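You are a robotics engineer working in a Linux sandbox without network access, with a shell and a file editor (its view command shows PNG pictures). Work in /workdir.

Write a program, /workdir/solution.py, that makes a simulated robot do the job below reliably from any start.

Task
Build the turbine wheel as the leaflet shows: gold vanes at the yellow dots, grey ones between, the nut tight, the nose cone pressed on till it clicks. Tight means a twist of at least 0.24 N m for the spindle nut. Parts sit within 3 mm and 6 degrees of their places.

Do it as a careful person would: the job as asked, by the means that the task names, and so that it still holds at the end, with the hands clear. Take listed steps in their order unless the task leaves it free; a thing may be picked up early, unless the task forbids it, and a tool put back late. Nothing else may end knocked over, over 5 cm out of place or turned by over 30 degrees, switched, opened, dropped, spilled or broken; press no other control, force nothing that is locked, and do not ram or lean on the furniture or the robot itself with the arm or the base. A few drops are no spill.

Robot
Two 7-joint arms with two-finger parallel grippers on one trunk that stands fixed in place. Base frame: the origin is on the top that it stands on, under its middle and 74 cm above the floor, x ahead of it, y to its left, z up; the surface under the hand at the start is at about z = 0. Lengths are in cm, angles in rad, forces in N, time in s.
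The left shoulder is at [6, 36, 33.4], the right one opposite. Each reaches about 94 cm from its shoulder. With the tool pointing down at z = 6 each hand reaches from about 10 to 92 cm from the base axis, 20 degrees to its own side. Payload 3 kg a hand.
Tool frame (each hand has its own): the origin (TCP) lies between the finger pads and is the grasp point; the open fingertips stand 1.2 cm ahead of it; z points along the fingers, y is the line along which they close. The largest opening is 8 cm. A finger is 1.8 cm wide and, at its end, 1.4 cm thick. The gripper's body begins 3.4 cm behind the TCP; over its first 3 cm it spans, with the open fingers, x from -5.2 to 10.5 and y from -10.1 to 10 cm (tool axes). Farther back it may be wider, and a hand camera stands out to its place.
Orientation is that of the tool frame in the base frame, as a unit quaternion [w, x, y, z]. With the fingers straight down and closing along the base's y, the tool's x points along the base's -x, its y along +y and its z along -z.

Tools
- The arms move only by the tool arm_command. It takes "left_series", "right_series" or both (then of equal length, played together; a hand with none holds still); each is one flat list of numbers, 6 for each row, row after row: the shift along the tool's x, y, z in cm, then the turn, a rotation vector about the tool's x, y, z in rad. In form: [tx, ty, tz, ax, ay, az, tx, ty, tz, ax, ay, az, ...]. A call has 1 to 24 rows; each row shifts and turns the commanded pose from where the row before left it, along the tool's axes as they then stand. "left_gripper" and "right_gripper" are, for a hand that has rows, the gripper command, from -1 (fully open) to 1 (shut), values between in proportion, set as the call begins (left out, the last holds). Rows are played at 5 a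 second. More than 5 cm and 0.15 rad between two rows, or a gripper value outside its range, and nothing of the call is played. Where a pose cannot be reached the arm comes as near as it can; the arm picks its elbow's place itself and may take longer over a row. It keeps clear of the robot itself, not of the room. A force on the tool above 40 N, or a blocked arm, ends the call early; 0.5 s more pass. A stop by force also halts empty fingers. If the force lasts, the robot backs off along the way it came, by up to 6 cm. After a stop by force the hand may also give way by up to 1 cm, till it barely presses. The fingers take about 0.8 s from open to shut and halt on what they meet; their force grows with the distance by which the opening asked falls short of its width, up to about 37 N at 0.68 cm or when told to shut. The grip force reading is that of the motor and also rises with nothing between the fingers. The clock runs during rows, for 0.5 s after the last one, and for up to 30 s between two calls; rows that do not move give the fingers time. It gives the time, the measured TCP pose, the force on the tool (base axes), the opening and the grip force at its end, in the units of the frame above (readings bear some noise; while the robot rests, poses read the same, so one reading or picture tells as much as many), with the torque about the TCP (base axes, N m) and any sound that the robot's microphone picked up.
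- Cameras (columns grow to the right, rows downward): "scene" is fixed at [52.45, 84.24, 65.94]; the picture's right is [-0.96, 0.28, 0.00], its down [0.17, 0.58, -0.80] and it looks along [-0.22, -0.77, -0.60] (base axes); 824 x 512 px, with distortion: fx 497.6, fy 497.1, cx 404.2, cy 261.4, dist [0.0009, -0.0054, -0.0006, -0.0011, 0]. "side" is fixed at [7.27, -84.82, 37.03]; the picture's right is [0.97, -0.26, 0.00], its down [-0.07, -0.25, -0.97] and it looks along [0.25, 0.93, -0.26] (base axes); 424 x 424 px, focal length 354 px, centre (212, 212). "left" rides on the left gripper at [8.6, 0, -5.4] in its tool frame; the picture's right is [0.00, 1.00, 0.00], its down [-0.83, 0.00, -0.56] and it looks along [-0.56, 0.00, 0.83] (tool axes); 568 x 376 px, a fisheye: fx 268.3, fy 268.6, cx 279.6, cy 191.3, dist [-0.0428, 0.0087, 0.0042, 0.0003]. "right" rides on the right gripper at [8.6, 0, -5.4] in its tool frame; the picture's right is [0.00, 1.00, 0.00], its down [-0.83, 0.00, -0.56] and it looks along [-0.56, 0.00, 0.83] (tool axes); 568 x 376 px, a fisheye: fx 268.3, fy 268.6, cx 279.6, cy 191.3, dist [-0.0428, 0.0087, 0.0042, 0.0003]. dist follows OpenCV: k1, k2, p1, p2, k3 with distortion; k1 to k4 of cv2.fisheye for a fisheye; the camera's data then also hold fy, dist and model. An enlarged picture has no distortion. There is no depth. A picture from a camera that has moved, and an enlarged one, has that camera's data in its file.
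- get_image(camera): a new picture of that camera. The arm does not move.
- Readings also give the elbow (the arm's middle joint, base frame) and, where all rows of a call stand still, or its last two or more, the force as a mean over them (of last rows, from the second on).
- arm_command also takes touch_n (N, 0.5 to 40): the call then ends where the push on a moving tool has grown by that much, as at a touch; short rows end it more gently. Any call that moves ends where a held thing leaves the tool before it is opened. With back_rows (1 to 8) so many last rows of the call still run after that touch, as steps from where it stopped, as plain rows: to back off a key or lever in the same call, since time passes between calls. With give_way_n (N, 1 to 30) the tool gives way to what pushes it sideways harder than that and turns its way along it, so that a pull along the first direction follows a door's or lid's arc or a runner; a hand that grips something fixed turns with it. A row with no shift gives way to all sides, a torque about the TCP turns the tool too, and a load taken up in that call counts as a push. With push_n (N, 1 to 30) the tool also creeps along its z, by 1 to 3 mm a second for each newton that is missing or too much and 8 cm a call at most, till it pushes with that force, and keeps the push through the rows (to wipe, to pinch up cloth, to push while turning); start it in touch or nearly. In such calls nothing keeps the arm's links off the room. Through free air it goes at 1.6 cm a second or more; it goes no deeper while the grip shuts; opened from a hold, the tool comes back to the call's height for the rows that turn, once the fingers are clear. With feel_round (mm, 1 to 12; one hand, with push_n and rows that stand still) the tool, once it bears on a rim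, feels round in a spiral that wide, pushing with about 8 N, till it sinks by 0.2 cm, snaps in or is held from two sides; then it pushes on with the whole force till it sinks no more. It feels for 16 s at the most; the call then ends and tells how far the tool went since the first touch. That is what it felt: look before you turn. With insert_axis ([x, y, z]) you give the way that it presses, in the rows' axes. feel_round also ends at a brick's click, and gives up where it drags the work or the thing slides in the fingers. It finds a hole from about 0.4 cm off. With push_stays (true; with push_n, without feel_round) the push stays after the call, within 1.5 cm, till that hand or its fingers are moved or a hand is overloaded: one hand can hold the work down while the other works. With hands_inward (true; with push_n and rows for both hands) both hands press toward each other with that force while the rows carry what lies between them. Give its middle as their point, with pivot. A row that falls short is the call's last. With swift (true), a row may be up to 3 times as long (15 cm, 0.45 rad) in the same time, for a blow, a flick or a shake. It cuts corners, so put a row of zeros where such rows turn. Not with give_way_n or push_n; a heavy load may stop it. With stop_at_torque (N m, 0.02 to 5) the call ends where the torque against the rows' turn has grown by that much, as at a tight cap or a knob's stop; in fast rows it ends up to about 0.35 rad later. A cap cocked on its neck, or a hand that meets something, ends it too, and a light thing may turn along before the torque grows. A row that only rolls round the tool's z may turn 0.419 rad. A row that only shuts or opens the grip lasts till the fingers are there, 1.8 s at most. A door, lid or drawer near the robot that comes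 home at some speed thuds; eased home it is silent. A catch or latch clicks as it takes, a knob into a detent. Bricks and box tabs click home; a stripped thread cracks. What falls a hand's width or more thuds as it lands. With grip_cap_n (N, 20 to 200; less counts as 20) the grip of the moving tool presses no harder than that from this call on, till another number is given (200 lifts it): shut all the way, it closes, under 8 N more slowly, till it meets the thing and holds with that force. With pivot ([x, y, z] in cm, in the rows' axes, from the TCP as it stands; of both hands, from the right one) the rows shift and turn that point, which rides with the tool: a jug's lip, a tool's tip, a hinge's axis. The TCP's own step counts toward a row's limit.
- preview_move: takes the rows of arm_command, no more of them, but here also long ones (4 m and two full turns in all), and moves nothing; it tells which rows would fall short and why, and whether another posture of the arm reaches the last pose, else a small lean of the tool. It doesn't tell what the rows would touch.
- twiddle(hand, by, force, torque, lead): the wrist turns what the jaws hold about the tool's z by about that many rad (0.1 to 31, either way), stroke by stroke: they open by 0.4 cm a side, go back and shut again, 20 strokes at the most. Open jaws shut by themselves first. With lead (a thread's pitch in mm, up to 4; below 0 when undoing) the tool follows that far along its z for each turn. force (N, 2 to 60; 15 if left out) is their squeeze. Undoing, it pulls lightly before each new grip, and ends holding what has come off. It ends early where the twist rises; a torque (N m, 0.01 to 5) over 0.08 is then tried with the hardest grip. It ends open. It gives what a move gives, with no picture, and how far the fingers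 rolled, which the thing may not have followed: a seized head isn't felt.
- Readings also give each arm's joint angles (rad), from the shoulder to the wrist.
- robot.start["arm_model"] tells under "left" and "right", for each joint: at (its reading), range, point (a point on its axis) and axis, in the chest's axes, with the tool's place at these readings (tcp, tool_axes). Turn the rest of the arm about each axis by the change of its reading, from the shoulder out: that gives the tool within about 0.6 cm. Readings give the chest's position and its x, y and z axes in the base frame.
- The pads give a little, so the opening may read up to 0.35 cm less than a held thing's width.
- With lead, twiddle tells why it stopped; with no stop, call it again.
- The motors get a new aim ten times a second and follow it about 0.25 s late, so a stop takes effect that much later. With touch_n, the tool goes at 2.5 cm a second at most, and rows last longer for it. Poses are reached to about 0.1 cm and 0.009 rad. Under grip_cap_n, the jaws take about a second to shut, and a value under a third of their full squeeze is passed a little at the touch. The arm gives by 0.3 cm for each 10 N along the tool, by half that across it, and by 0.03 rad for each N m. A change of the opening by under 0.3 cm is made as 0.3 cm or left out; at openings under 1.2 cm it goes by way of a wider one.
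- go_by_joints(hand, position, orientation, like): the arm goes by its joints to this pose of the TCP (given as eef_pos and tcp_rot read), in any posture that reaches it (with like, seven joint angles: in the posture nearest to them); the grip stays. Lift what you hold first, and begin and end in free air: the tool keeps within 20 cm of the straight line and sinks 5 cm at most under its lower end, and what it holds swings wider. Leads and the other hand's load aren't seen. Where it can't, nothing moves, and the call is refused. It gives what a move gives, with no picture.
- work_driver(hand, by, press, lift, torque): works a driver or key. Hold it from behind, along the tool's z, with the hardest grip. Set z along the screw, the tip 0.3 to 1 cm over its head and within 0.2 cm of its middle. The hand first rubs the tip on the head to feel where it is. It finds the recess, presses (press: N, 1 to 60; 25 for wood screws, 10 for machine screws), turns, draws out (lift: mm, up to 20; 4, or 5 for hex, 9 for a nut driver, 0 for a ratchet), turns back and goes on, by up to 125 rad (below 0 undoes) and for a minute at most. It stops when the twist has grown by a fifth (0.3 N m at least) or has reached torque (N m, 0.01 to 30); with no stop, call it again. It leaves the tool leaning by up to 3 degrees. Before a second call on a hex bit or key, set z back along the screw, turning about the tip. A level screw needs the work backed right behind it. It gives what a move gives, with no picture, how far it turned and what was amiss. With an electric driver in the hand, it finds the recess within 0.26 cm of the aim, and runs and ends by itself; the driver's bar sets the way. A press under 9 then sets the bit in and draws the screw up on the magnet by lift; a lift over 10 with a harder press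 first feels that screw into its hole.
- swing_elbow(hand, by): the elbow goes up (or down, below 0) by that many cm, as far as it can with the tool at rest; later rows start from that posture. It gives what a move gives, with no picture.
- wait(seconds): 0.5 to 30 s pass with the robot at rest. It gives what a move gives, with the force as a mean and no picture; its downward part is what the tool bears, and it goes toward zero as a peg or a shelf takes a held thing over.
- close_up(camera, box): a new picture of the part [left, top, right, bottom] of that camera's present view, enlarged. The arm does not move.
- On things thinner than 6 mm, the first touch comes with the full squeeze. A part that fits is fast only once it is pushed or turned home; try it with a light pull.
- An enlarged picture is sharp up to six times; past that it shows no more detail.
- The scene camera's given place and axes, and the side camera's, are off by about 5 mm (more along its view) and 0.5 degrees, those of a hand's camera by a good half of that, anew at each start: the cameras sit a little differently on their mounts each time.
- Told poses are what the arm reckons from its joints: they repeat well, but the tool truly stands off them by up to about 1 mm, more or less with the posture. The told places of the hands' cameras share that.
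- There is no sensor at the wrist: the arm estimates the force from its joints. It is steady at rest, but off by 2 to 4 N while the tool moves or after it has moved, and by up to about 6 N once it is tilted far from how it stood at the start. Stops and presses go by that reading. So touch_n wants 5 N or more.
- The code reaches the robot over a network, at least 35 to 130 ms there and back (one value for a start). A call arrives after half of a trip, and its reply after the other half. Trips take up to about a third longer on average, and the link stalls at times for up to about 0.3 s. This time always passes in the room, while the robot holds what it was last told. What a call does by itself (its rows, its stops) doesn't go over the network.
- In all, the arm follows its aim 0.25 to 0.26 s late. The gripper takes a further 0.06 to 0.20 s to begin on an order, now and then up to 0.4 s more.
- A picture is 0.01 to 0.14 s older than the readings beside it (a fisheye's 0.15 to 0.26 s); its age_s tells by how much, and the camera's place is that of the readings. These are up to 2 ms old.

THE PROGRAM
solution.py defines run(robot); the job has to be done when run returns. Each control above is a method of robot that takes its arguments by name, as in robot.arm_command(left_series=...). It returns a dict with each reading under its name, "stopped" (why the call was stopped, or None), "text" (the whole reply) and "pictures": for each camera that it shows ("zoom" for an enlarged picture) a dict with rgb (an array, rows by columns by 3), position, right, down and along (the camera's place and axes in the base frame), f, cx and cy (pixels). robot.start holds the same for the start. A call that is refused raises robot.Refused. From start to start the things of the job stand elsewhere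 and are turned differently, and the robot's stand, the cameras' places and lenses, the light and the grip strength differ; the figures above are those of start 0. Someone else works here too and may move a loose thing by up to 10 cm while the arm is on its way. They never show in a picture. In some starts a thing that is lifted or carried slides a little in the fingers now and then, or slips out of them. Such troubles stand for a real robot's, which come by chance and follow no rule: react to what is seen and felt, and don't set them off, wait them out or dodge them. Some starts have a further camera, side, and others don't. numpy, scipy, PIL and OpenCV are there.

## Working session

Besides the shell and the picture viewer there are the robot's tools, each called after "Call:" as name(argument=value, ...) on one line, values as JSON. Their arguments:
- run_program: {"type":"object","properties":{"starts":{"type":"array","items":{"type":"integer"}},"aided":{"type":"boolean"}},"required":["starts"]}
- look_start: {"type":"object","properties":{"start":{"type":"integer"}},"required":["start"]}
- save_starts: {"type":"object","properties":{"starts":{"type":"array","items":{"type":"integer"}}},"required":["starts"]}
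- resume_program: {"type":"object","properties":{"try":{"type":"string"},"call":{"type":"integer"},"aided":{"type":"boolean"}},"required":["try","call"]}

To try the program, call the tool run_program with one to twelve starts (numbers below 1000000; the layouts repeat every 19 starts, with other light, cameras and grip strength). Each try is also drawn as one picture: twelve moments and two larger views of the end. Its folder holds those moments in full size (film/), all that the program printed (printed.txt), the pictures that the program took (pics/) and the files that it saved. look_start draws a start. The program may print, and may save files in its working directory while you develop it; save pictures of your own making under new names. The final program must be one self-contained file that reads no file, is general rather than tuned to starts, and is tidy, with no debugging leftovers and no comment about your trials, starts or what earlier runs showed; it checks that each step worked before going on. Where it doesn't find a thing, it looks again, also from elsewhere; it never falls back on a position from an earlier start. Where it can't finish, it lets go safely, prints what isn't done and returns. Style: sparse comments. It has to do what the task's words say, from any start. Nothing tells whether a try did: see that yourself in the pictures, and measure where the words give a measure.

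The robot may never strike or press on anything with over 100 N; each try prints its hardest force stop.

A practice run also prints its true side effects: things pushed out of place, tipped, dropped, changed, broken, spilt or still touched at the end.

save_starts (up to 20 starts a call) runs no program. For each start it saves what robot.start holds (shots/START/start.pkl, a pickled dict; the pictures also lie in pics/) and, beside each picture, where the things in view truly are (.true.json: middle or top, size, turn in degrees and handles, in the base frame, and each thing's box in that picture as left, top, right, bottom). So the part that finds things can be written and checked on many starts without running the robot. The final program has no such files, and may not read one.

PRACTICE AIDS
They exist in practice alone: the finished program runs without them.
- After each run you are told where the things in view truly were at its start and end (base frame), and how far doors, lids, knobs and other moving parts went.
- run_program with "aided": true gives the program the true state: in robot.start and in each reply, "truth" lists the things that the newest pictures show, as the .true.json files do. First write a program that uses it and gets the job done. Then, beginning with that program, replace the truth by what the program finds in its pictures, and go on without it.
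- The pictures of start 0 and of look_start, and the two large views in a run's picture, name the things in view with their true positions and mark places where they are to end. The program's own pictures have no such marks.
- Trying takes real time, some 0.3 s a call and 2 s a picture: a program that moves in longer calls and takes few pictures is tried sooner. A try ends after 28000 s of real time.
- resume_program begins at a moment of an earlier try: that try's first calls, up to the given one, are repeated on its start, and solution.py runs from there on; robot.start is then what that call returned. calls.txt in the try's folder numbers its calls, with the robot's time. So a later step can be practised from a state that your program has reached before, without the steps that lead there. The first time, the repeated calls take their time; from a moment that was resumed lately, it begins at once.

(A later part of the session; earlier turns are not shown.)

```bash
cd /workdir && cat src/g_bench.py
```

```text
class GiveUp(Exception):
    """The job cannot be finished."""


SURVEY = [(42, 0), (42, 30), (42, -30), (16, -22), (16, 22), (36, -56), (12, -56), (36, 58), (12, 56), (16, 0)]
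ROUND = np.arange(12) * PI / 6


class Bench:
    """The two hands, and what they have seen of the table."""

    def __init__(self, robot):
        self.hands = [Hand(name, robot) for name in ('left', 'right')]
        self.room = Room([hand.arm.shoulder for hand in self.hands])
        for hand, other in zip(self.hands, self.hands[::-1]):
            hand.room, hand.other = self.room, other
        self.cells = np.stack(np.meshgrid(np.arange(-20, 91.0), np.arange(-90, 91.0), [0.0]), -1)[:, :, 0]
        self.mat = np.zeros(self.cells.shape[:2], np.float32)
        self.random = np.random.default_rng(1)
        self.upset = set()

    def view_of(self, point, distance, radius, pitches, yaws=ROUND, hands=None):
        """Takes a hand's camera to where it sees a point; None if there is no such place."""
        for pitch in pitches:
            found = filter(None, (hand.vantage(point, distance, [pitch], yaws) for hand in hands or self.hands))
            for reach in sorted(found, key=lambda r: r.cost + 0.3 * (r.hand.park is not None)):
                try:
                    reach.hand.go(reach)
                except Setback:
                    reach.hand.note_failure()
                    continue
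                return reach.hand.look(point, radius)
        return None

    def overhead(self, spot, hands=None):
        """A view from above. The mat's map gets 1 where it has shown and -1 where something else has."""
        view = self.view_of(np.array([*spot[:2], 0.0]), 46, 23, (0.38, 0.15, 0.6, -0.1, 0.8), hands=hands)
        if view:
            self.mat[view.shows(view.project(self.cells), 25) & (self.mat == 0)] = -1
            self.mat[view.has('mat', self.cells)] = 1
        return view

    def spots(self):
        """Places to look down on: all over the table, then all over again from other angles."""
        return SURVEY + [np.add(spot, self.random.uniform(-11, 11, 2)) for spot in SURVEY]

    def find_leaflet(self):
        """Its foot is a straight edge of its width, with mat in front of it and at both ends."""
        half, best = Room.LEAFLET[0] / 2, (2.0, None)
        grid = level(np.stack(np.meshgrid(*[np.arange(-28, 29.0)] * 2), -1).reshape(-1, 2), 0)
        for yaw in np.arange(-0.6, 0.61, 0.03):
            x, y = apply(flat(0, 0, 0, -yaw), grid)[:, :2].T.reshape(2, 57, 57)
            front, under = (abs(x + 1.5) < 1.5) & (abs(y) < half), (abs(x - 2.5) < 2.5) & (abs(y) < half)
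            ends, beyond = under & (abs(y) > half - 3), (abs(x - 2.5) < 2.5) & (abs(abs(y) - half - 1.5) < 1.5)
            kernel = sum(k * m / m.sum() for k, m in ((1, front), (-0.5, under), (-0.5, ends), (1, beyond)))
            merit = cv2.filter2D(self.mat, -1, kernel, borderType=cv2.BORDER_CONSTANT)
            if merit.max() > best[0]:
                best = merit.max(), flat(*self.cells.reshape(-1, 3)[merit.argmax()], yaw)
        return best[1]

    def find_fixtures(self):
        views, stands = [], []
        for spot in self.spots():
            view = self.overhead(spot)
            if view:
                views.append(view)
                stands = stands or detect(view, [STAND])
            foot = self.find_leaflet() if len(views) >= 3 else None
            if stands and foot is not None:
                self.room.built.append(stands[0])
                self.room.set_leaflet(foot)
                return views
        raise GiveUp('the stand or the leaflet is not to be seen')

    def calibrate(self):
        """Finds how each camera sits on its hand, and the stand's exact place, from views all round it."""
        stand, sightings = self.room.built[0], []
        point = apply(stand.place, (0, 0, 5))
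        moves = nudges((0, 1, 0.17), (1, 1, 0.17), (2, 0.6, 0.3))
        for i, hand in enumerate(self.hands):
            for k in range(8):
                if sum(j == i for j, *_ in sightings) == 4:
                    break
                yaws = k * PI / 2 + (k > 3) * PI / 4 + np.array([0, 0.3, -0.3])
                view = self.view_of(point, 21, 9, [(0.05, 0.4), (0.4, 0.05)][k % 2], yaws, [hand])
                if not view:
                    continue
                fit = view.locate(STAND.shape, stand.place, moves, FREE)
                if not sightings:
                    fit = view.locate(STAND.shape, fit.place, nudges((5, PI / 3, 0.02)), FREE)
                    stand.place = flat(*stand.place[:3, 3], yaw_of(fit.place))
                if fit.score > 0.45:
                    doubt = np.linalg.inv(fit.weight) + np.diag(np.repeat([0.04, 0.001], 3) ** 2)
                    sightings.append((i, view.tool, inv(view.camera) @ fit.place, np.linalg.inv(np.linalg.cholesky(doubt))))
            if sum(j == i for j, *_ in sightings) < 2:
                raise GiveUp(f'the {hand.name} camera gets no good view of the stand')

        def misses(x):
            mounts, place = [MOUNT @ pose(m[:3], m[3:]) for m in x[3:].reshape(2, 6)], flat(x[0], x[1], 0, x[2])
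            return np.concatenate([scale @ offset(seen, inv(tool @ mounts[i]) @ place) for i, tool, seen, scale in sightings]
                                  + [x[3:] / np.tile(np.repeat([0.3, 0.006], 3), 2)])

        x = least_squares(misses, np.r_[stand.place[:2, 3], yaw_of(stand.place), np.zeros(12)], loss='soft_l1', f_scale=2).x
        stand.place = flat(x[0], x[1], 0, x[2])
        for hand, m in zip(self.hands, x[3:].reshape(2, 6)):
            hand.mount = MOUNT @ pose(m[:3], m[3:])

    def note(self, view):
        """Brings the list of loose parts up to date with a view from above."""
        room = self.room
        kinds = [kind for kind in ORDER if sum(t.kind is kind for t in room.built) < len(kind.seats)]
        seen = [t for t in detect(view, kinds, self.upset) if ball_gap(level([t.middle], 0), room.body) > -2
                and norm((t.middle - room.built[0].middle)[:2]) > 6.5
                and view.clear(apply(t.place, t.kind.shape.skin), room.built[1:]).mean() > 0.6]
        room.loose = seen + [t for t in room.loose if view.share('mat', t) < 0.95 and not any(overlap(t, s) for s in seen)]

    def lacking(self, kinds):
        things = self.room.loose + self.room.built + [hand.load for hand in self.hands if hand.load]
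        return [kind for kind in kinds if sum(t.kind is kind for t in things) < len(kind.seats)]

    def look_again(self, spot):
        view = self.overhead(spot)
        if view:
            self.note(view)

    def search(self, kinds, spots):
        for spot in spots:
            if self.lacking(kinds):
                self.look_again(spot)

    def survey(self):
        views = self.find_fixtures()
        self.calibrate()
        for view in views:
            self.note(view)
        self.search(ORDER, self.spots()[len(views):])
```

```bash
cd /workdir && cat src/a_geom.py src/b_parts.py src/c_arm.py
```

```text
"""Builds the turbine wheel: sleeve, disc, gold vanes, grey vanes, cover, washer, nut, nose cone.

Lengths are in cm. A pose is a 4 x 4 matrix. All looking is done with the hand cameras, by
fitting the edges of a model of each part to enlarged pictures.
"""
from collections import Counter, namedtuple
from contextlib import suppress
from functools import cache
from itertools import product

import cv2
import numpy as np
from scipy.ndimage import binary_fill_holes
from scipy.optimize import least_squares
from scipy.sparse.csgraph import shortest_path
from scipy.spatial.distance import cdist
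from scipy.spatial.transform import Rotation

PI = np.pi


def pose(p=(0, 0, 0), turn=(0, 0, 0)):
    T = np.eye(4)
    T[:3, :3] = Rotation.from_rotvec(turn).as_matrix()
    T[:3, 3] = p
    return T


def flat(x, y, z=0.0, yaw=0.0):
    return pose((x, y, z), (0, 0, yaw))


def downward(yaw, pitch=0.0):
    """A tool that points down with its camera side toward yaw, that side lifted by pitch."""
    return flat(0, 0, 0, yaw) @ pose(turn=(PI, 0, 0)) @ pose(turn=(0, pitch, 0))


def inv(T):
    out = np.eye(4)
    out[:3, :3] = T[:3, :3].T
    out[:3, 3] = -T[:3, :3].T @ T[:3, 3]
    return out


def apply(T, P):
    return np.asarray(P, float) @ T[:3, :3].T + T[:3, 3]


def turn_of(T):
    return Rotation.from_matrix(T[:3, :3]).as_rotvec()


def turned(T):
    return pose(turn=turn_of(T))


def yaw_of(T):
    return np.arctan2(T[1, 0], T[0, 0])


def tilt_of(T):
    return np.arccos(np.clip(T[2, 2], -1, 1))


def lean_of(tool):
    return PI - tilt_of(tool)


def wrap(a, period=2 * PI):
    return (a + period / 2) % period - period / 2


def norm(v):
    return np.linalg.norm(v, axis=-1)


def raised(T, dz):
    return pose((0, 0, dz)) @ T


def at_height(T, z):
    return raised(T, z - T[2, 3])


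def polygon(r, n, phase=0.0):
    a = phase + 2 * PI * np.arange(n) / n
    return np.c_[r * np.cos(a), r * np.sin(a)]


def level(points, z):
    return np.c_[points, np.full(len(points), z)]


def rectangle(x0, x1, y0, y1):
    return np.array([[x0, y0], [x1, y0], [x1, y1], [x0, y1]], float)


def along(a, b, gap):
    """Points between a and b about gap apart, and the line's direction at each."""
    a, b = np.array(a, float), np.array(b, float)
    n = max(1, int(round(norm(b - a) / gap)) - 1)
    return a + np.outer((np.arange(n) + 1) / (n + 1), b - a), np.tile((b - a) / norm(b - a), (n, 1))


class Shape:
    """A part's visible edges as sample points, its solids, and points on its skin to keep clear of."""

    def __init__(self, gap):
        self.gap = gap
        self.points, self.tangents, self.skin = np.zeros((3, 0, 3))
        self.flanks, self.prisms, self.tubes = [], [], []

    def add(self, points, tangents):
        self.points = np.vstack([self.points, points])
        self.tangents = np.vstack([self.tangents, tangents])

    def line(self, a, b):
        self.add(*along(a, b, self.gap))

    def loop(self, corners, z):
        for a, b in zip(corners, np.roll(corners, -1, 0)):
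            self.line([*a, z], [*b, z])

    def circle(self, r, z, centre=(0, 0)):
        c = polygon(1, max(12, int(2 * PI * r / self.gap)))
        self.add(level(r * c + centre, z), level(c[:, ::-1] * [-1, 1], 0))

    def prism(self, corners, z0, z1, edges=True):
        ahead = np.roll(corners, -1, 0)
        n = (ahead - corners)[:, ::-1] * [1, -1] / norm(ahead - corners)[:, None]
        self.prisms.append((np.vstack([level(n, 0), [0, 0, 1], [0, 0, -1]]), np.r_[(n * corners).sum(1), z1, -z0]))
        rim = np.vstack([corners] + [along(a, b, 0.7)[0] for a, b in zip(corners, ahead) if norm(b - a) > 1])
        self.skin = np.vstack([self.skin] + [level(rim, z) for z in np.linspace(z0, z1, 2 + int(z1 - z0))])
        if edges:
            self.loop(corners, z0)
            self.loop(corners, z1)
            for c in corners:
                self.line([*c, z0], [*c, z1])

    def tube(self, bore, r, z0, z1, rims=(0, 1), top=None):
        """A turned solid of radius r, tapering to the radius top if that is given."""
        top = top or r
        self.tubes.append((bore, top, z0, z1))
        for radius, z in np.linspace((r, z0), (top, z1), 2 + int(z1 - z0)):
            self.skin = np.vstack([self.skin, level(polygon(radius, 3 + int(8 * radius)), z)])
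        for i in rims:
            self.circle((r, top)[i], (z0, z1)[i])
        if z1 - z0 > 0.5:
            self.flanks.append((r, z0, top, z1))

    def hides(self, P, eye, margin=-0.004):
        """Which of the points P lie behind a solid, seen from eye (both in the part's frame)."""
        D = eye - P
        t0 = 0.04 / norm(D)
        hidden = np.zeros(len(P), bool)
        with np.errstate(divide='ignore', invalid='ignore'):
            for A, b in self.prisms:
                slope, room = D @ A.T + 1e-12, b + margin - P @ A.T
                t = room / slope
                enter = np.maximum(np.where(slope < 0, t, -np.inf).max(1), t0)
                hidden |= enter < np.minimum(np.where(slope > 0, t, np.inf).min(1), 1)
            for bore, r, z0, z1 in self.tubes:
                ta, tb = (z0 - margin - P[:, 2]) / D[:, 2], (z1 + margin - P[:, 2]) / D[:, 2]
                lo, hi = np.maximum(np.minimum(ta, tb), t0), np.minimum(np.maximum(ta, tb), 1)
                mid = np.clip(-(P[:, :2] * D[:, :2]).sum(1) / ((D[:, :2] ** 2).sum(1) + 1e-12), lo, hi)
                near, first, last = (norm(P[:, :2] + t[:, None] * D[:, :2]) for t in (mid, lo, hi))
                hidden |= (lo < hi) & (near < r + margin) & (np.maximum(first, last) > bore - margin)
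        return hidden

    def visible(self, eye):
        parts = [(self.points, self.tangents)]
        rho, phi = np.hypot(eye[0], eye[1]), np.arctan2(eye[1], eye[0])
        for r0, z0, r1, z1 in self.flanks:
            c = (r0 + (r1 - r0) / (z1 - z0) * (eye[2] - z0)) / max(rho, 1e-6)
            for a in (phi + np.arccos(c), phi - np.arccos(c)) if abs(c) < 1 else ():
                u = np.array([np.cos(a), np.sin(a)])
                parts.append(along([*(r0 * u), z0], [*(r1 * u), z1], self.gap))
        P, T = np.vstack([p for p, _ in parts]), np.vstack([t for _, t in parts])
        keep = ~self.hides(P, eye)
        return P[keep], T[keep]


def stand_shape():
    s = Shape(0.25)
    s.tube(0, 6.49, 0, 1.04)
    s.tube(0, 1.875, 1.04, 3.97)
    s.prism(polygon(1.09, 6), 3.97, 9.28)
    s.tube(0, 0.595, 9.5, 12.45, rims=())
    s.tube(0, 0.4, 12.6, 13.55, rims=())
    for screw in polygon(5.21, 3, PI):
        s.circle(0.168, 1.52, screw)
    return s


def ring_shape(bore, r, height):
    s = Shape(0.16)
    s.tube(bore, r, 0, height)
    s.circle(bore + 0.1, height)
    s.circle(bore + 0.1, 0)
    return s


def disc_shape():
    s = Shape(0.25)
    s.tube(0, 5.59, 0, 0.3)
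    s.tube(1.0, 1.69, 0.3, 4.12, rims=(1,))
    s.loop(polygon(1.13, 6, PI / 6), 4.12)
    s.loop(polygon(3.31, 12, PI / 12), 2.53)
    s.loop(polygon(4.10, 12, PI / 12), 2.53)
    s.tubes.append((3.25, 3.96, 0.3, 2.53))
    s.skin = np.vstack([s.skin, level(polygon(3.3, 24), 2.53)])
    for dot in polygon(3.61, 6):
        s.circle(0.325, 2.53, dot)
    for k in range(12):
        turn = flat(0, 0, 0, (2 * k + 1) * PI / 12)[:2, :2].T
        foot = np.array([[4.095, -0.385], [5.107, -0.99], [5.2, 0], [5.107, 0.99], [4.095, 0.385]]) @ turn
        s.prism(foot, 0.3, 2.39, edges=False)
        s.loop(np.array([[4.192, -0.33], [5.026, -0.826], [5.11, 0], [5.026, 0.826], [4.192, 0.33]]) @ turn, 2.53)
        for i in (1, 3):
            s.line([*foot[i], 0.3], [*foot[i], 2.39])
    return s


def vane_shape():
    s = Shape(0.2)
    s.prism(np.array([[-2.73, -0.636], [-1.515, -0.31], [-1.515, 0.31], [-2.73, 0.636]]), 0.03, 2.17)
    s.prism(rectangle(-1.515, -1.25, -1.145, 1.145), 0.03, 2.17)
    s.prism(np.array([[-1.25, -0.45], [2.44, -0.65], [2.44, 0.65], [-1.25, 0.45]]), 0.2, 2.0, edges=False)
    s.prism(rectangle(2.44, 2.75, -1.3, 1.3), 0.03, 2.17)
    return s


def cover_shape():
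    s = Shape(0.25)
    s.tube(1.78, 5.4, 0, 0.3, rims=(1,))
    s.tube(1.78, 2.4, 0.3, 1.9)
    s.circle(1.78, 1.9)
    return s


def cone_shape():
    s = Shape(0.14)
    s.tube(0, 1.8, 0, 1.2, rims=(0,))
    s.tube(0, 1.8, 1.2, 2.35, rims=(), top=1.49)
    s.tube(0, 1.49, 2.35, 3.45, rims=(), top=0.88)
    s.tube(0, 0.88, 3.45, 4.15, rims=(1,), top=0.28)
    return s


Grip = namedtuple('Grip', 'tool width lay', defaults=[np.eye(4)])
LEANS = (0, 0.3, -0.3, 0.55, -0.5, 0.75, 0.9)


def lowest_tcp(pitch):
    """The height that keeps the fingertips just off the table."""
    return 1.2 * np.cos(pitch) + 0.95 * abs(np.sin(pitch)) + 0.17


def grip(x, y, z, width, yaw=0.0, pitch=0.0):
    """The tool's pose in a part's frame."""
    return Grip(pose((x, y, max(z, lowest_tcp(pitch)))) @ downward(yaw, pitch), width)


class Kind:
    """A kind of part. Its frame has z up along the spindle and the origin on its underside.

    seats are its places in the frame of its host, spins the turns that leave it looking the same,
    grips the holds to build with, spare_grips lists of holds that only serve to move it (the surest
    list first), and topple is the turn by which it may come to lie on its side.
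    """

    def __init__(self, name, colour, shape, host=None, seats=(), grips=(), spare_grips=(), spins=12, turns=(0,), topple=None):
        self.name, self.colour, self.shape, self.host, self.seats = name, colour, shape, host, seats
        self.grips, self.spare_grips, self.turns = grips, spare_grips, turns
        self.spins = [flat(0, 0, 0, 2 * PI * k / spins) for k in range(spins)]
        self.low, self.high = shape.skin.min(0), shape.skin.max(0)
        self.middle = np.array([0, 0, self.high[2] / 2])
        self.radius = norm(shape.skin - self.middle).max()
        self.body = np.random.default_rng(0).uniform(self.low, self.high, (600, 3))
        self.rests = [np.eye(4)] + ([] if topple is None else [self.grounded(topple)])

    def grounded(self, T):
        """The part turned as in T, with its middle over the origin and its lowest point on the table."""
        return pose((*-apply(T, self.middle)[:2], -apply(T, self.shape.skin)[:, 2].min())) @ T


def round_kind(name, colour, shape, host, seat, height, width, **more):
    spare = [grip(0, 0, height, width, pitch=pitch) for pitch in LEANS]
    return Kind(name, colour, shape, host, [seat], [grip(0, 0, height, width)], [spare], **more)


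def vane_kind(colour, first):
    seats = [flat(0, 0, 0, k * PI / 6) @ pose((6.85, 0, 0.3)) for k in range(first, 12, 2)]
    grips = [grip(2.85, 0, 2.0, 2.6, pitch=pitch) for pitch in (0, -0.2, 0.2, 0.35)]
    square = [(2.6, 0, 2.6, 0), (-1.4, 0, 2.3, 0), (0, 0, 5.5, PI / 2)]
    skew = [(x, y * side, width, yaw * side) for side in (1, -1) for x, y, width, yaw in
            [(2.8, 0, 2.6, 0.25), (2.8, 0, 2.5, 0.45), (-1.5, 0, 2.3, 0.3), (0, 0.33, 5.8, PI / 2 + 0.34)]]
    spare = [[grip(x, y, 1.4, width, yaw + turn, pitch) for (x, y, width, yaw), turn, pitch in product(holds, (0, PI), LEANS)]
             for holds in (square, skew + [(-2.9, 0, 1.3, 0)])]
    spare[1] += [grip(3.1, 0, 2.5, 2.6, pitch=pitch) for pitch in (0, -0.2, 0.2)]
    return Kind(colour + ' vane', colour, VANE, DISC, seats, grips, spare, spins=1, turns=(0, PI),
                topple=pose(turn=(0, -0.04, 0)) @ pose(turn=(PI / 2, 0, 0)))


ON_EDGE = pose(turn=(0, PI / 2, 0))
VANE = vane_shape()
STAND = Kind('stand', 'blue', stand_shape(), turns=np.arange(12) * PI / 18)
SLEEVE = round_kind('sleeve', 'gold', ring_shape(1.145, 1.885, 1.6), STAND, flat(0, 0, 4.0), 1.6, 3.8, topple=ON_EDGE)
DISC = round_kind('disc', 'grey', disc_shape(), STAND, flat(0, 0, 5.6, PI / 6), 4.2, 3.4,
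                  spins=6, turns=np.arange(8) * PI / 24)
GOLD, GREY = vane_kind('gold', 0), vane_kind('grey', 1)
COVER = round_kind('cover plate', 'grey', cover_shape(), DISC, flat(0, 0, 2.53), 1.8, 4.8)
WASHER = round_kind('washer', 'grey', ring_shape(0.64, 2.2, 0.9), STAND, flat(0, 0, 10.0), 1.35, 4.4, topple=ON_EDGE)
NUT = round_kind('nut', 'grey', ring_shape(0.63, 1.78, 1.42), STAND, flat(0, 0, 10.9), 1.35, 3.6, topple=ON_EDGE)
CONE = round_kind('nose cone', 'red', cone_shape(), STAND, flat(0, 0, 12.4), 1.35, 3.6,
                  topple=pose(turn=(0, PI / 2 + 0.2, 0)))
ORDER = (SLEEVE, DISC, GOLD, GREY, COVER, WASHER, NUT, CONE)

SPINDLE_TIP, PITCH_MM, TIGHT = 13.6, 1.75, 0.24
# The lowest height of the TCP at which a part is let go: the palm, the cover and the thread set the limits.
LET_GO = {SLEEVE: 10.5, DISC: 10.5, COVER: 10.5, WASHER: 11.5, NUT: 13.35, CONE: 14.0}
# A vane hangs outward in its slot till the cover is clamped on it.
DROOP = pose((-1.25, 0, 0)) @ pose(turn=(0, 0.09, 0)) @ pose((1.25, 0, 0))
# Only the camber of its blade tells a vane from one that is upside down.
UPSIDE_DOWN = pose((0, 0, 2.2), (PI, 0, 0))
BLADE = np.array([[[x, y, 1.1 + z] for y, z in section] for x, section in (
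    (-0.9, [(-0.5, 0.83), (-0.39, 0.96), (0.02, 0.82), (0.41, 0.41), (0.5, -0.04), (0.39, -0.64), (0.09, -1.06)]),
    (2.1, [(-0.79, 0.67), (-0.6, 0.79), (0.01, 0.68), (0.43, 0.26), (0.54, -0.2), (0.57, -0.6), (0.48, -0.93)]))])


class Thing:
    def __init__(self, kind, place):
        self.kind, self.place = kind, place

    @property
    def middle(self):
        return apply(self.place, self.kind.middle)

    @property
    def upright(self):
        return tilt_of(self.place) < 0.5

    @property
    def aloft(self):
        return self.middle[2] > 4

    def spare_grips(self):
        """For a fallen part: the holds by which a tilt of the hand turns it toward upright, then those that only move it."""
        if self.upright:
            return self.kind.spare_grips
        kind, up, tumbles, shifts = self.kind, self.place[2, :3], [], []
        axle = self.place[:3, :3] @ ((1, 0, 0) if kind.shape is VANE or up[2] < -0.8 else np.cross(up, (0, 0, 1)))
        x, y, z = apply(self.place, (0, 0, min(kind.middle[2], 1.1)))
        frame = inv(self.place) @ flat(x, y, 0, np.arctan2(axle[1], axle[0]))
        holds = [(0, PI / 2)] + [(2.8, 0), (-1.4, 0), (-2.5, 0)] * (kind.shape is VANE)
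        for (ahead, yaw), turn, pitch in product(holds, (0, PI), LEANS):
            tool = frame @ grip(ahead, 0, z, 0, yaw + turn, pitch).tool
            skin = apply(inv(tool), kind.shape.skin)
            width = np.ptp(skin[np.hypot(skin[:, 0], skin[:, 2]) < 1.7, 1]) if ahead else np.ptp(skin[:, 1])
            shifts.append(Grip(tool, width, turned(self.place)))
            for after in (-0.45, 0.9):
                lay = downward(0, after) @ inv(tool)
                if not ahead and abs(after - pitch) > 1.15 and lay[2, 2] > up[2] + 0.5:
                    tumbles.append(Grip(tool, width, turned(lay)))
        return [tumbles, shifts]


def signed_angle(a, b, axis):
    return np.arctan2((np.cross(a, b) * axis).sum(-1), (a * b).sum(-1))


def spun(v, axis, a):
    """v turned by a about an axis that is square to it."""
    return v * np.cos(a)[..., None] + np.cross(axis, v) * np.sin(a)[..., None]


class Arm:
    """Closed-form kinematics of one arm, in the joint angles that the robot reports."""
    UPPER, FORE, CRANK, WRIST, TOOL = 31.6, 38.4, 8.25, 8.8, 20.7

    def __init__(self, name, start):
        model = start['arm_model'][name]
        self.name = name
        self.shoulder = np.add(model['point'][0], start['chest position'])
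        self.side = np.sign(self.shoulder[1])
        self.limits = np.array(model['range'])
        self.sign = np.array([-self.side, 1, -self.side, 1, -self.side, 1, -self.side])

    def frames(self, q):
        """Tool pose, and the points and axes of the links, for any array of postures."""
        q = np.moveaxis(np.asarray(q, float) * self.sign, -1, 0)
        up = np.zeros(q.shape[1:] + (3,)) + [0, 0, 1]
        a2 = spun(np.array([0, 1.0, 0]), up, q[0])
        upper = spun(up, a2, q[1])
        a4 = spun(a2, upper, q[2])
        fore = spun(upper, a4, q[3])
        a6 = spun(a4, fore, q[4])
        z = spun(fore, a6, q[5])
        out = np.cross(z, a6)
        elbow = self.shoulder + self.UPPER * upper + self.CRANK * np.cross(a4, upper)
        wrist = elbow - self.CRANK * np.cross(a4, fore) + self.FORE * fore
        y = spun(a6, z, q[6])
        T = np.zeros(q.shape[1:] + (4, 4))
        T[..., :3, :] = np.stack([np.cross(y, z), y, z, wrist + self.WRIST * out + self.TOOL * z], -1)
        T[..., 3, 3] = 1
        return T, dict(a2=a2, upper=upper, a4=a4, elbow=elbow, fore=fore, wrist=wrist, a6=a6, out=out)

    def tool(self, q):
        return self.frames(q)[0]

    def postures(self, T, q7):
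        """All postures within the joint limits that reach T with one of the wrist rolls q7."""
        q7 = np.tile(q7, 4)
        bend, flip = np.repeat([[1, -1, 1, -1], [1, 1, -1, -1]], len(q7) // 4, 1)
        z, up = T[:3, 2], np.array([0, 0, 1.0])
        a6 = spun(T[:3, 1], z, -q7 * self.sign[6])
        out = np.cross(z, a6)
        w = T[:3, 3] - self.TOOL * z - self.WRIST * out - self.shoulder
        d = norm(w)
        la, lb = np.hypot(self.UPPER, self.CRANK), np.hypot(self.FORE, self.CRANK)
        ka, kb = np.arctan2(self.CRANK, self.UPPER), np.arctan2(self.CRANK, self.FORE)
        with np.errstate(invalid='ignore', divide='ignore'):
            q4 = PI + ka + kb - np.arccos((la ** 2 + lb ** 2 - d ** 2) / (2 * la * lb))
            lean = np.arccos((lb ** 2 + d ** 2 - la ** 2) / (2 * lb * d)) + kb
            wo, wz = (w * out).sum(1), w @ z
            phi = np.arctan2(wz, wo) + bend * np.arccos(d * np.cos(lean) / np.hypot(wo, wz))
            fore = out * np.cos(phi)[:, None] + z * np.sin(phi)[:, None]
            a4 = np.cross(w, fore)
            a4 /= norm(a4)[:, None]
            upper = spun(fore, a4, -q4)
            a2 = np.cross(up, upper) * flip[:, None]
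            a2 /= norm(a2)[:, None]
            q = np.c_[np.arctan2(-a2[:, 0], a2[:, 1]), signed_angle(up, upper, a2), signed_angle(a2, a4, upper), q4,
                      signed_angle(a4, a6, fore), wrap(signed_angle(fore, z, a6) - 1.3) + 1.3, q7 * self.sign[6]]
        q *= self.sign
        return q[self.slack(q) > 0]

    def slack(self, q):
        return np.minimum(q - self.limits[:, 0], self.limits[:, 1] - q).min(-1)

    def strain(self, q):
        """How unnatural a posture is, or how near a joint's end."""
        return np.abs(q) @ [0.15, 0, 0.5, 0, 0.3, 0, 0] + 6 * np.maximum(0.35 - self.slack(q), 0)

    def balls(self, q):
        """Balls (x, y, z, r) round the links: shoulder and upper arm, elbow, forearm and wrist, hand."""
        T, f = self.frames(q)
        x, y, z, tcp = np.moveaxis(T[..., :3, :], -1, 0)
        shoulder, elbow, wrist = self.shoulder, f['elbow'], f['wrist']
        centres = [shoulder + 7 * f['a2'], shoulder - 7 * f['a2'], shoulder + 11 * f['upper'],
                   shoulder + 21 * f['upper'], elbow + 5.5 * f['a4'], elbow - 5.5 * f['a4'],
                   wrist - 26 * f['fore'], wrist - 17 * f['fore'] + 4 * f['a6'], wrist - 9 * f['fore'] + 7 * f['a6'],
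                   wrist + 7.5 * f['a6'], wrist, tcp - 22 * z, tcp - 15 * z,
                   tcp - 7 * z + 7 * y, tcp - 7 * z - 7 * y, tcp - 7 * z + 8 * x, tcp - 2 * z]
        radii = [6.2, 6.2, 6.2, 6.2, 6, 6, 6, 5, 4.5, 5.5, 5.5, 5.5, 5, 4, 4, 3, 4]
        centres = np.stack(centres, -2)
        return np.concatenate([centres, np.broadcast_to(radii, centres.shape[:-1])[..., None]], -1)
```

```bash
cd /workdir && cat src/d_space.py src/e_vision.py
```

```text
def finger_boxes(opening):
    """Boxes (x0, y0, z0, x1, y1, z1) round the fingers, in the tool frame."""
    one = np.array([[-0.95, 0, -0.6, 0.95, 1.45, 1.2], [-1, 0.4, -1.3, 1, 2, -0.1], [-1.1, 0.9, -3.4, 1.1, 2.7, -1]])
    one[:, [1, 4]] += opening / 2
    return np.vstack([one, one[:, [0, 4, 2, 3, 1, 5]] * [1, -1, 1, 1, -1, 1]])


HAND_BOXES = np.array([[-1.7, -10.4, -5, 1.7, 10.4, -3.4], [-3, -10.4, -11, 3, 10.4, -5],
                       [-5.3, -1.8, -8.3, -2.5, 1.8, -4.6], [6.9, -1.4, -8.6, 10.8, 1.4, -4.6],
                       [2.5, -0.9, -10, 7, 0.9, -6.5], [-4.5, -9.2, -17, 4.5, 4.5, -11]])
CORNERS = np.array(list(product((0, 3), (1, 4), (2, 5))))


def hand_boxes(opening, load=None):
    """Boxes round the whole hand, and round what it holds (a Thing placed in the tool frame)."""
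    boxes = [finger_boxes(opening), HAND_BOXES]
    if load:
        skin = apply(load.place, load.kind.shape.skin)
        boxes.append(np.r_[skin.min(0), skin.max(0)])
    return np.vstack(boxes)


def box_gap(T, boxes, balls, far=3.0):
    """Least gap, up to far, between the boxes at any of the tool poses T and the balls."""
    T = T.reshape(-1, 4, 4)
    balls = balls[cdist(balls[:, :3], T[:, :3, 3]).min(1) < 24 + balls[:, 3]]
    local = (balls[:, :3] - T[:, None, :3, 3]) @ T[:, :3, :3]
    pad = balls[:, 3:] + far
    near = ((local > boxes[:, :3].min(0) - pad) & (local < boxes[:, 3:].max(0) + pad)).all(-1)
    p = local[near][:, None]
    d = np.maximum(boxes[:, :3] - p, p - boxes[:, 3:])
    gaps = (norm(np.maximum(d, 0)) + np.minimum(d.max(-1), 0)).min(1) - balls[np.nonzero(near)[1], 3]
    return gaps.min(initial=far)


def ball_gap(sets, balls):
    """Least gap between each set of balls and the other balls."""
    own = sets.reshape(-1, 4)
    gaps = (cdist(own[:, :3], balls[:, :3]) - balls[:, 3]).min(1, initial=99) - own[:, 3]
    return gaps.reshape(sets.shape[:-1]).min(-1)


def in_the_way(a, b, balls):
    s = np.clip((balls[:, :3] - a) @ (b - a) / norm(b - a) ** 2, 0, 1)
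    return (norm(a + np.outer(s, b - a) - balls[:, :3]) < balls[:, 3]).any()


class Room:
    """What is known to stand where. The balls round the robot's body include the gap that it keeps from itself."""
    LEAFLET = (42, 16, 26)
    MAST = ([[0, 0, 2.5, 5]] + [[x, 0, 9.5, 3.2] for x in np.arange(-10, 5.1, 2.5)]
            + [[2.7 - 0.22 * z, 0, z, 2.5] for z in np.arange(13, 90, 3)])
    COLUMN = [[-8, 0, 2, 11], [0, 0, 0, 10.5], [0, 0, 6.5, 10.5], [0, 0, 14, 8], [0, 0, 20, 8], [0, 0, 27, 8],
              [0, 0, 33.4, 8]]

    def __init__(self, shoulders):
        self.body = np.vstack([self.MAST] + [np.add(self.COLUMN, [x, y, 0, 0]) for x, y, _ in shoulders])
        self.built, self.loose = [], []
        self.leaflet = np.zeros((0, 4))
        self.floor, self.wall = self.LEAFLET[2], 64.0

    def set_leaflet(self, foot):
        """foot: the middle of its lower edge, x pointing the way it leans."""
        width, lean, height = self.LEAFLET
        sheet = [[0.8 + s * lean, y, s * height] for s in np.linspace(0, 1, 16) for y in np.linspace(-width / 2, width / 2, 22)]
        self.leaflet = level(apply(foot, sheet), 1.5)
        self.floor, self.wall = 0.0, foot[0, 3] + lean + 2

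    def scenery(self, without=None):
        skins = [apply(t.place, t.kind.shape.skin) for t in self.built + self.loose if t is not without]
        return np.vstack([self.leaflet] + [level(skin, 0.0) for skin in skins])

    def hand_gap(self, T, boxes, scenery):
        """The hand's gap from the table, the wall and the things on the table."""
        T = T.reshape(-1, 4, 4)
        corners = boxes[:, CORNERS].reshape(-1, 3) @ T[:, :3, :3].transpose(0, 2, 1) + T[:, None, :3, 3]
        scenery = scenery[scenery[:, 2] + scenery[:, 3] > corners[..., 2].min() - 3]
        return min(corners[..., 2].min() - self.floor + 0.15, self.wall - corners[..., 0].max(), box_gap(T, boxes, scenery))

    def link_gap(self, arm, q):
        """For each posture, the gap that the links keep beyond what they need."""
        balls = arm.balls(q)
        links = balls[..., 4:13, :]
        wheel = [[*t.middle[:2], 11, 2.6] if t.kind is STAND else [*t.middle, t.kind.radius] for t in self.built]
        tall = np.vstack([self.leaflet[::3], *wheel])
        own = norm(balls[..., :4, None, :3] - balls[..., None, 9:, :3]) - balls[..., :4, None, 3] - balls[..., None, 9:, 3]
        return np.min([ball_gap(links, self.body), ball_gap(links, tall) - 2.5, own.min((-1, -2)) - 1,
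                       (links[..., 2] - links[..., 3]).min(-1) - self.floor - 3,
                       self.wall - (links[..., 0] + links[..., 3]).max(-1)], 0)


MOUNT = pose((8.6, 0, -5.4))
MOUNT[:3, :3] = Rotation.from_matrix([[0, -0.8268, -0.5625], [1, 0, 0], [0, -0.5625, 0.8268]]).as_matrix()
FISHEYE_F, FISHEYE_CENTRE = 266.0, np.array([279.6, 191.3])
SIGHT = np.array([-np.sin(0.38), 0, np.cos(0.38)])
COLOURS = ('mat', 'red', 'gold', 'blue', 'grey')
Fit = namedtuple('Fit', 'place score weight')

# A spread says how far a part may be from where it is expected: shifts and turns in its own frame.
FREE = np.array([1, 1, 1, 0.1, 0.1, 0.1])
ASKEW = np.array([1, 1, 1, 0.3, 0.3, 0.3])


def lying(place):
    """The spread of a part that can only slide and turn on the table."""
    vertical = np.abs(place[2, :3]) > 0.7
    return np.r_[np.where(vertical, 0.04, 1), np.where(vertical, 0.5, 0.004 if place[2, 2] > 0.9 else 0.03)]


def offset(A, B):
    D = inv(A) @ B
    return np.r_[D[:3, 3], turn_of(D)]


def nudges(*axes):
    """All poses on a grid; each axis is (its index in an offset, span, step)."""
    values = [[0.0]] * 6
    for index, span, step in axes:
        values[index] = np.linspace(-span, span, 1 + 2 * int(round(span / step)))
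    rows = np.array(list(product(*values)))
    T = np.tile(np.eye(4), (len(rows), 1, 1))
    T[:, :3, 3], T[:, :3, :3] = rows[:, :3], Rotation.from_rotvec(rows[:, 3:]).as_matrix()
    return T


NEARBY = nudges((0, 1.05, 0.15), (1, 1.05, 0.15), (5, 0.15, 0.05))
TILTS = nudges((0, 0.6, 0.2), (1, 0.6, 0.2), (2, 0.6, 0.6), (3, 0.3, 0.15), (4, 0.3, 0.15))


class View:
    """An enlarged picture of a hand's camera."""

    def __init__(self, picture, hand):
        self.rgb, self.f = picture['rgb'], picture['f']
        self.centre = np.array([picture['cx'], picture['cy']])
        axes = Rotation.from_matrix(np.c_[picture['right'], picture['down'], picture['along']]).as_matrix()
        self.tool = pose(hand.tool[:3, 3])
        self.tool[:3, :3] = axes @ MOUNT[:3, :3].T
        self.hand, self.opening = hand, hand.opening
        self.size = np.array(self.rgb.shape[1::-1])
        self.soft = cv2.GaussianBlur(16 * np.sqrt(self.rgb.astype(np.float32) + 8), (0, 0), 1.0)
        logs = np.log(cv2.GaussianBlur(self.rgb.astype(np.float32), (0, 0), 1.2) + 6)
        tint = logs[..., [0, 2]] - logs[..., 1:2]
        if hand.mat_tint is None:
            hand.mat_tint = np.median(tint[(tint[..., 0] < -0.08) & (tint[..., 1] < -0.05)], 0)
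        red, blue = np.moveaxis(tint - hand.mat_tint, -1, 0)
        tests = [(abs(red) < 0.12) & (abs(blue) < 0.16), (red > 0.7) & (blue > -0.4), blue < -0.3,
                 (blue > 0.4) & (red < 0.2), (red > 0) & (blue > -0.16)]
        self.colour = np.select(tests, range(len(COLOURS)), len(COLOURS)).astype(np.uint8)
        self.fingers = Shape(1)
        for x0, y0, z0, x1, y1, z1 in finger_boxes(self.opening):
            self.fingers.prism(rectangle(x0, x1, y0, y1), z0, z1, edges=False)

    @property
    def camera(self):
        return self.tool @ self.hand.mount

    def project(self, P):
        Q = apply(inv(self.camera), P)
        return self.centre + self.f * Q[..., :2] / np.maximum(Q[..., 2:], 0.1)

    def shows(self, pixels, margin=0):
        return ((pixels >= margin) & (pixels <= self.size - 1 - margin)).all(-1)

    def lookup(self, pixels):
        u, v = np.moveaxis(np.clip(pixels.round(), 0, self.size - 1).astype(int), -1, 0)
        return v, u

    def has(self, colour, P):
        pixels = self.project(P)
        return self.shows(pixels) & (self.colour[self.lookup(pixels)] == COLOURS.index(colour))

    def clear(self, P, screens=()):
        """Which points are in the picture, with neither the fingers nor these things in front of them."""
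        keep = self.shows(self.project(P), 6)
        for shape, place in [(self.fingers, self.tool)] + [(t.kind.shape, t.place) for t in screens]:
            keep &= ~shape.hides(apply(inv(place), P), apply(inv(place), self.camera[:3, 3]), 0.02)
        return keep

    def exposed(self, shape, place, screens):
        P, tangents = shape.visible(apply(inv(place), self.camera[:3, 3]))
        keep = self.clear(apply(place, P), screens)
        return P[keep], tangents[keep]

    def edges_near(self, P, tangents, reach):
        """For each point of a model's edge, the picture's edge across from it, its normal and its strength."""
        pixels = self.project(P)
        t = self.project(P + 0.01 * tangents) - pixels
        t /= norm(t)[:, None] + 1e-9
        n, steps = t[:, ::-1] * [-1, 1], np.arange(-reach - 2, reach + 3)
        grid = pixels[:, None, None] + steps[:, None, None] * n[:, None, None] + np.linspace(-3, 3, 5)[:, None] * t[:, None, None]
        grid = grid.astype(np.float32).reshape(len(P), -1, 2)
        profile = cv2.remap(self.soft, grid, None, cv2.INTER_LINEAR, borderMode=cv2.BORDER_REPLICATE)
        profile = profile.reshape(len(P), len(steps), 5, 3).mean(2)
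        slope = norm(profile[:, 2:] - profile[:, :-2]) / 2
        before, peak, after = slope[:, :-2], slope[:, 1:-1], slope[:, 2:]
        merit = np.where((peak >= after) & (peak > before), np.sqrt(peak), 0) * np.exp(-(steps[2:-2] / reach) ** 2)
        best = np.arange(len(P)), merit.argmax(1)
        a, b, c = before[best], peak[best], after[best]
        across = steps[2:-2][best[1]] + np.clip(0.5 * (a - c) / np.minimum(a - 2 * b + c, -1e-6), -1, 1)
        return pixels + across[:, None] * n, n, np.clip((b - 1.5) / 4, 0, 1) * (merit[best] > 0)

    def edge_maps(self, reach):
        """For eight directions, how near each pixel is to an edge that runs that way."""
        gx, gy = (cv2.Sobel(self.soft, -1, dx, 1 - dx, scale=1 / 8) for dx in (1, 0))
        xx, yy, xy = (gx * gx).sum(2), (gy * gy).sum(2), (gx * gy).sum(2)
        strength, angle = np.clip((np.sqrt(xx + yy) - 2) / 4, 0, 1), np.arctan2(2 * xy, xx - yy) + np.float32(PI)
        kernel = cv2.getStructuringElement(cv2.MORPH_ELLIPSE, (2 * reach - 1,) * 2)
        maps = [strength * np.maximum(np.cos(angle - k * np.float32(PI / 4)), 0) ** 2 for k in range(8)]
        return np.array([cv2.GaussianBlur(cv2.dilate(m, kernel), (0, 0), reach / 2) for m in maps])

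    def fit(self, shape, guess, spread, screens=(), start=None, reaches=(6, 4, 3)):
        """Moves a shape till its edges lie on the picture's. The score is the share of edges found."""
        T = guess if start is None else start
        for reach in reaches:
            P, tangents = self.exposed(shape, T, screens)
            if len(P) < 20:
                return Fit(T, 0.0, np.zeros((6, 6)))
            target, n, strength = self.edges_near(apply(T, P), tangents @ T[:3, :3].T, reach)
            for _ in range(6):
                M = inv(self.camera) @ T
                Q = apply(M, P)
                miss = ((self.centre + self.f * Q[:, :2] / Q[:, 2:] - target) * n).sum(1)
                pull = np.c_[n, -(n * Q[:, :2]).sum(1) / Q[:, 2]] * self.f / Q[:, 2:] @ M[:3, :3]
                J = np.c_[pull, np.cross(P, pull)]
                w = 0.25 * strength / (1 + (miss / max(0.8, reach / 4)) ** 2)
                weight = J.T @ (J * w[:, None])
                step = -np.linalg.solve(weight + np.diag(spread ** -2), J.T @ (w * miss) + offset(guess, T) / spread ** 2)
                T = T @ pose(step[:3], step[3:])
        tolerance = max(1.0, 0.03 * self.f / Q[:, 2].mean())
        return Fit(T, np.mean(strength * np.exp(-0.5 * (miss / tolerance) ** 2)), weight)

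    def locate(self, shape, guess, moves, spread, screens=()):
        """Tries a shape at all these moves from the guess, and fits the likeliest."""
        P, tangents = self.exposed(shape, guess, screens)
        if len(P) < 20:
            return Fit(guess, 0.0, np.zeros((6, 6)))
        some = np.random.default_rng(0).permutation(len(P))[:160]
        places = guess @ moves
        pixels, ahead = (self.project(p[some] @ places[:, :3, :3].transpose(0, 2, 1) + places[:, None, :3, 3])
                         for p in (P, P + 0.01 * tangents))
        way = np.round(np.arctan2(*np.moveaxis(ahead - pixels, -1, 0)[::-1]) * 8 / PI).astype(int) % 8
        reach = max(2, round(0.08 * self.f / norm(guess[:3, 3] - self.camera[:3, 3])))
        merit = (self.edge_maps(reach)[(way, *self.lookup(pixels))] * self.shows(pixels)).mean(1)
        fits = []
        for _ in range(3):
            k = merit.argmax()
            fits.append(self.fit(shape, guess, spread, screens, places[k], (2 * reach + 2, reach + 2, 4, 3)))
            merit[norm(pixels - pixels[k]).mean(1) < 2.5 * reach] = -1
        return max(fits, key=lambda fit: fit.score)

    def share(self, colour, thing, screens=()):
        """The share of a thing's outline that shows this colour."""
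        eye = apply(inv(thing.place), self.camera[:3, 3])
        P = thing.kind.body
        P = apply(thing.place, P[thing.kind.shape.hides(P + (P - eye) * 0.5, eye, -0.06)])
        P = P[self.clear(P, screens)]
        return self.has(colour, P).mean() if len(P) > 5 else 0.0

    def plan(self, z, scale=6, half=30):
        """The colours on a level plane, seen from above, and the grid of their places."""
        eye, ahead = self.camera[:3, 3], self.camera[:3, :3] @ np.r_[self.size / 2 - self.centre, self.f]
        middle = np.round(eye + ahead * (z - eye[2]) / ahead[2])
        steps = np.arange(-half * scale, half * scale + 1) / scale
        grid = np.stack([*np.meshgrid(middle[0] + steps, middle[1] + steps), np.full((len(steps),) * 2, z)], -1)
        pixels = self.project(grid)
        return np.where(self.shows(pixels), self.colour[self.lookup(pixels)], 255), grid


@cache
def outlines(kind, fallen, scale=6):
    """For each way that a part can lie: weights that average over its outline from above, and over a band round it."""
    half, found = int((kind.radius + 1.5) * scale), []
    grid = np.stack(np.meshgrid(*[np.arange(-half, half + 1) / scale] * 2), -1).reshape(-1, 2)
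    for yaw in np.arange(36) * PI / 18 if fallen or kind.shape is VANE else [0.0]:
        back = inv(flat(0, 0, 0, yaw) @ kind.rests[fallen])
        inside = kind.shape.hides(apply(back, level(grid, -1)), apply(back, (0, 0, 1e4))).reshape(2 * half + 1, -1)
        apart = cv2.distanceTransform(np.uint8(~binary_fill_holes(inside)), cv2.DIST_L2, 3) / scale
        band = (apart > 0.6) & (apart < 1.2)
        found.append((yaw, inside / inside.sum(), band / band.sum()))
    return found


def detect(view, kinds, upset=()):
    """The parts of these kinds on the mat in a view from above. The upset kinds may lie on their sides."""
    colours, grid = view.plan(1.1)
    mat, found = np.float32(colours == 0), []
    for kind, fallen in [(kind, 0) for kind in kinds] + [(kind, 1) for kind in kinds if kind in upset and kind.rests[1:]]:
        own, ways = np.float32(colours == COLOURS.index(kind.colour)), outlines(kind, fallen)
        merits = [cv2.filter2D(own, -1, inside) + 0.7 * cv2.filter2D(mat, -1, band) - 0.7 for _, inside, band in ways]
        merit, way = np.max(merits, 0), np.argmax(merits, 0)
        for _ in range(len(kind.seats) + 4):
            at = np.unravel_index(merit.argmax(), merit.shape)
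            if merit[at] < 0.66:
                break
            turns = (0, PI) if fallen else kind.turns
            guesses = [flat(*grid[at][:2], 0, ways[way[at]][0] + turn) @ kind.rests[fallen] for turn in turns]
            fit = max((view.fit(kind.shape, g, lying(g), reaches=(7, 5, 3, 2)) for g in guesses), key=lambda f: f.score)
            if fit.score > 0.42 and fit.score + merit[at] > 1.25:
                found.append((fit.score + merit[at] + 0.1 * kind.radius, Thing(kind, fit.place)))
            merit[norm(grid - grid[at]) < 0.9 * kind.radius] = 0
    kept = []
    for _, thing in sorted(found, key=lambda f: -f[0]):
        kept += [] if any(overlap(thing, other) for other in kept) else [thing]
    return kept


def blade_match(view, place):
    """How well the outline of a vane's blade lies on edges of the picture."""
    eye, x = apply(inv(place), view.camera[:3, 3]), np.array([1.0, 0, 0])
    sections = np.linspace(*BLADE, 16)
    across = signed_angle(([0, 0, 1.1] - eye) * (1 - x), (sections - eye) * (1 - x), x)
    P = apply(place, np.vstack([sections[np.arange(16), k] for k in (across.argmin(1), across.argmax(1))]))
    scale = view.f / norm(eye)
    target, n, strength = view.edges_near(P, np.tile(place[:3, 0], (len(P), 1)), int(0.25 * scale))
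    miss = ((view.project(P) - target) * n).sum(1) / scale
    return np.mean(strength * np.exp(-0.5 * (miss / 0.06) ** 2))


def recognise(view, thing, screens, upset):
    """The place of a loose part, seen from close by, or None. One that fits badly may have fallen over or lie askew."""
    kind = thing.kind

    def near(place):
        middle = pose(apply(place, kind.middle))
        return view.locate(kind.shape, place, inv(place) @ middle @ NEARBY @ inv(middle) @ place, lying(place), screens)

    fit = near(thing.place)
    if fit.score < 0.7:
        rivals = [fit] + [near(flat(*thing.middle[:2], 0, yaw_of(thing.place) + turn) @ rest)
                          for rest in kind.rests for turn in np.arange(12) * PI / 6]
        best = max(rivals, key=lambda f: f.score)
        askew = view.locate(kind.shape, best.place, TILTS, ASKEW, screens)
        fit = max((fit, 0.3), (best, 0.15), (askew, 0), key=lambda o: o[0].score + o[1])[0]
    if fit.score < 0.4:
        return None
    flipped = fit.place @ UPSIDE_DOWN
    if upset and kind.shape is VANE and blade_match(view, flipped) > blade_match(view, fit.place) + 0.15:
        return flipped
    return fit.place


def overlap(a, b):
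    reach = max(min(-a.kind.low[0], a.kind.high[1]), min(-b.kind.low[0], b.kind.high[1]))
    return norm(a.middle - b.middle) < reach + 0.4
```

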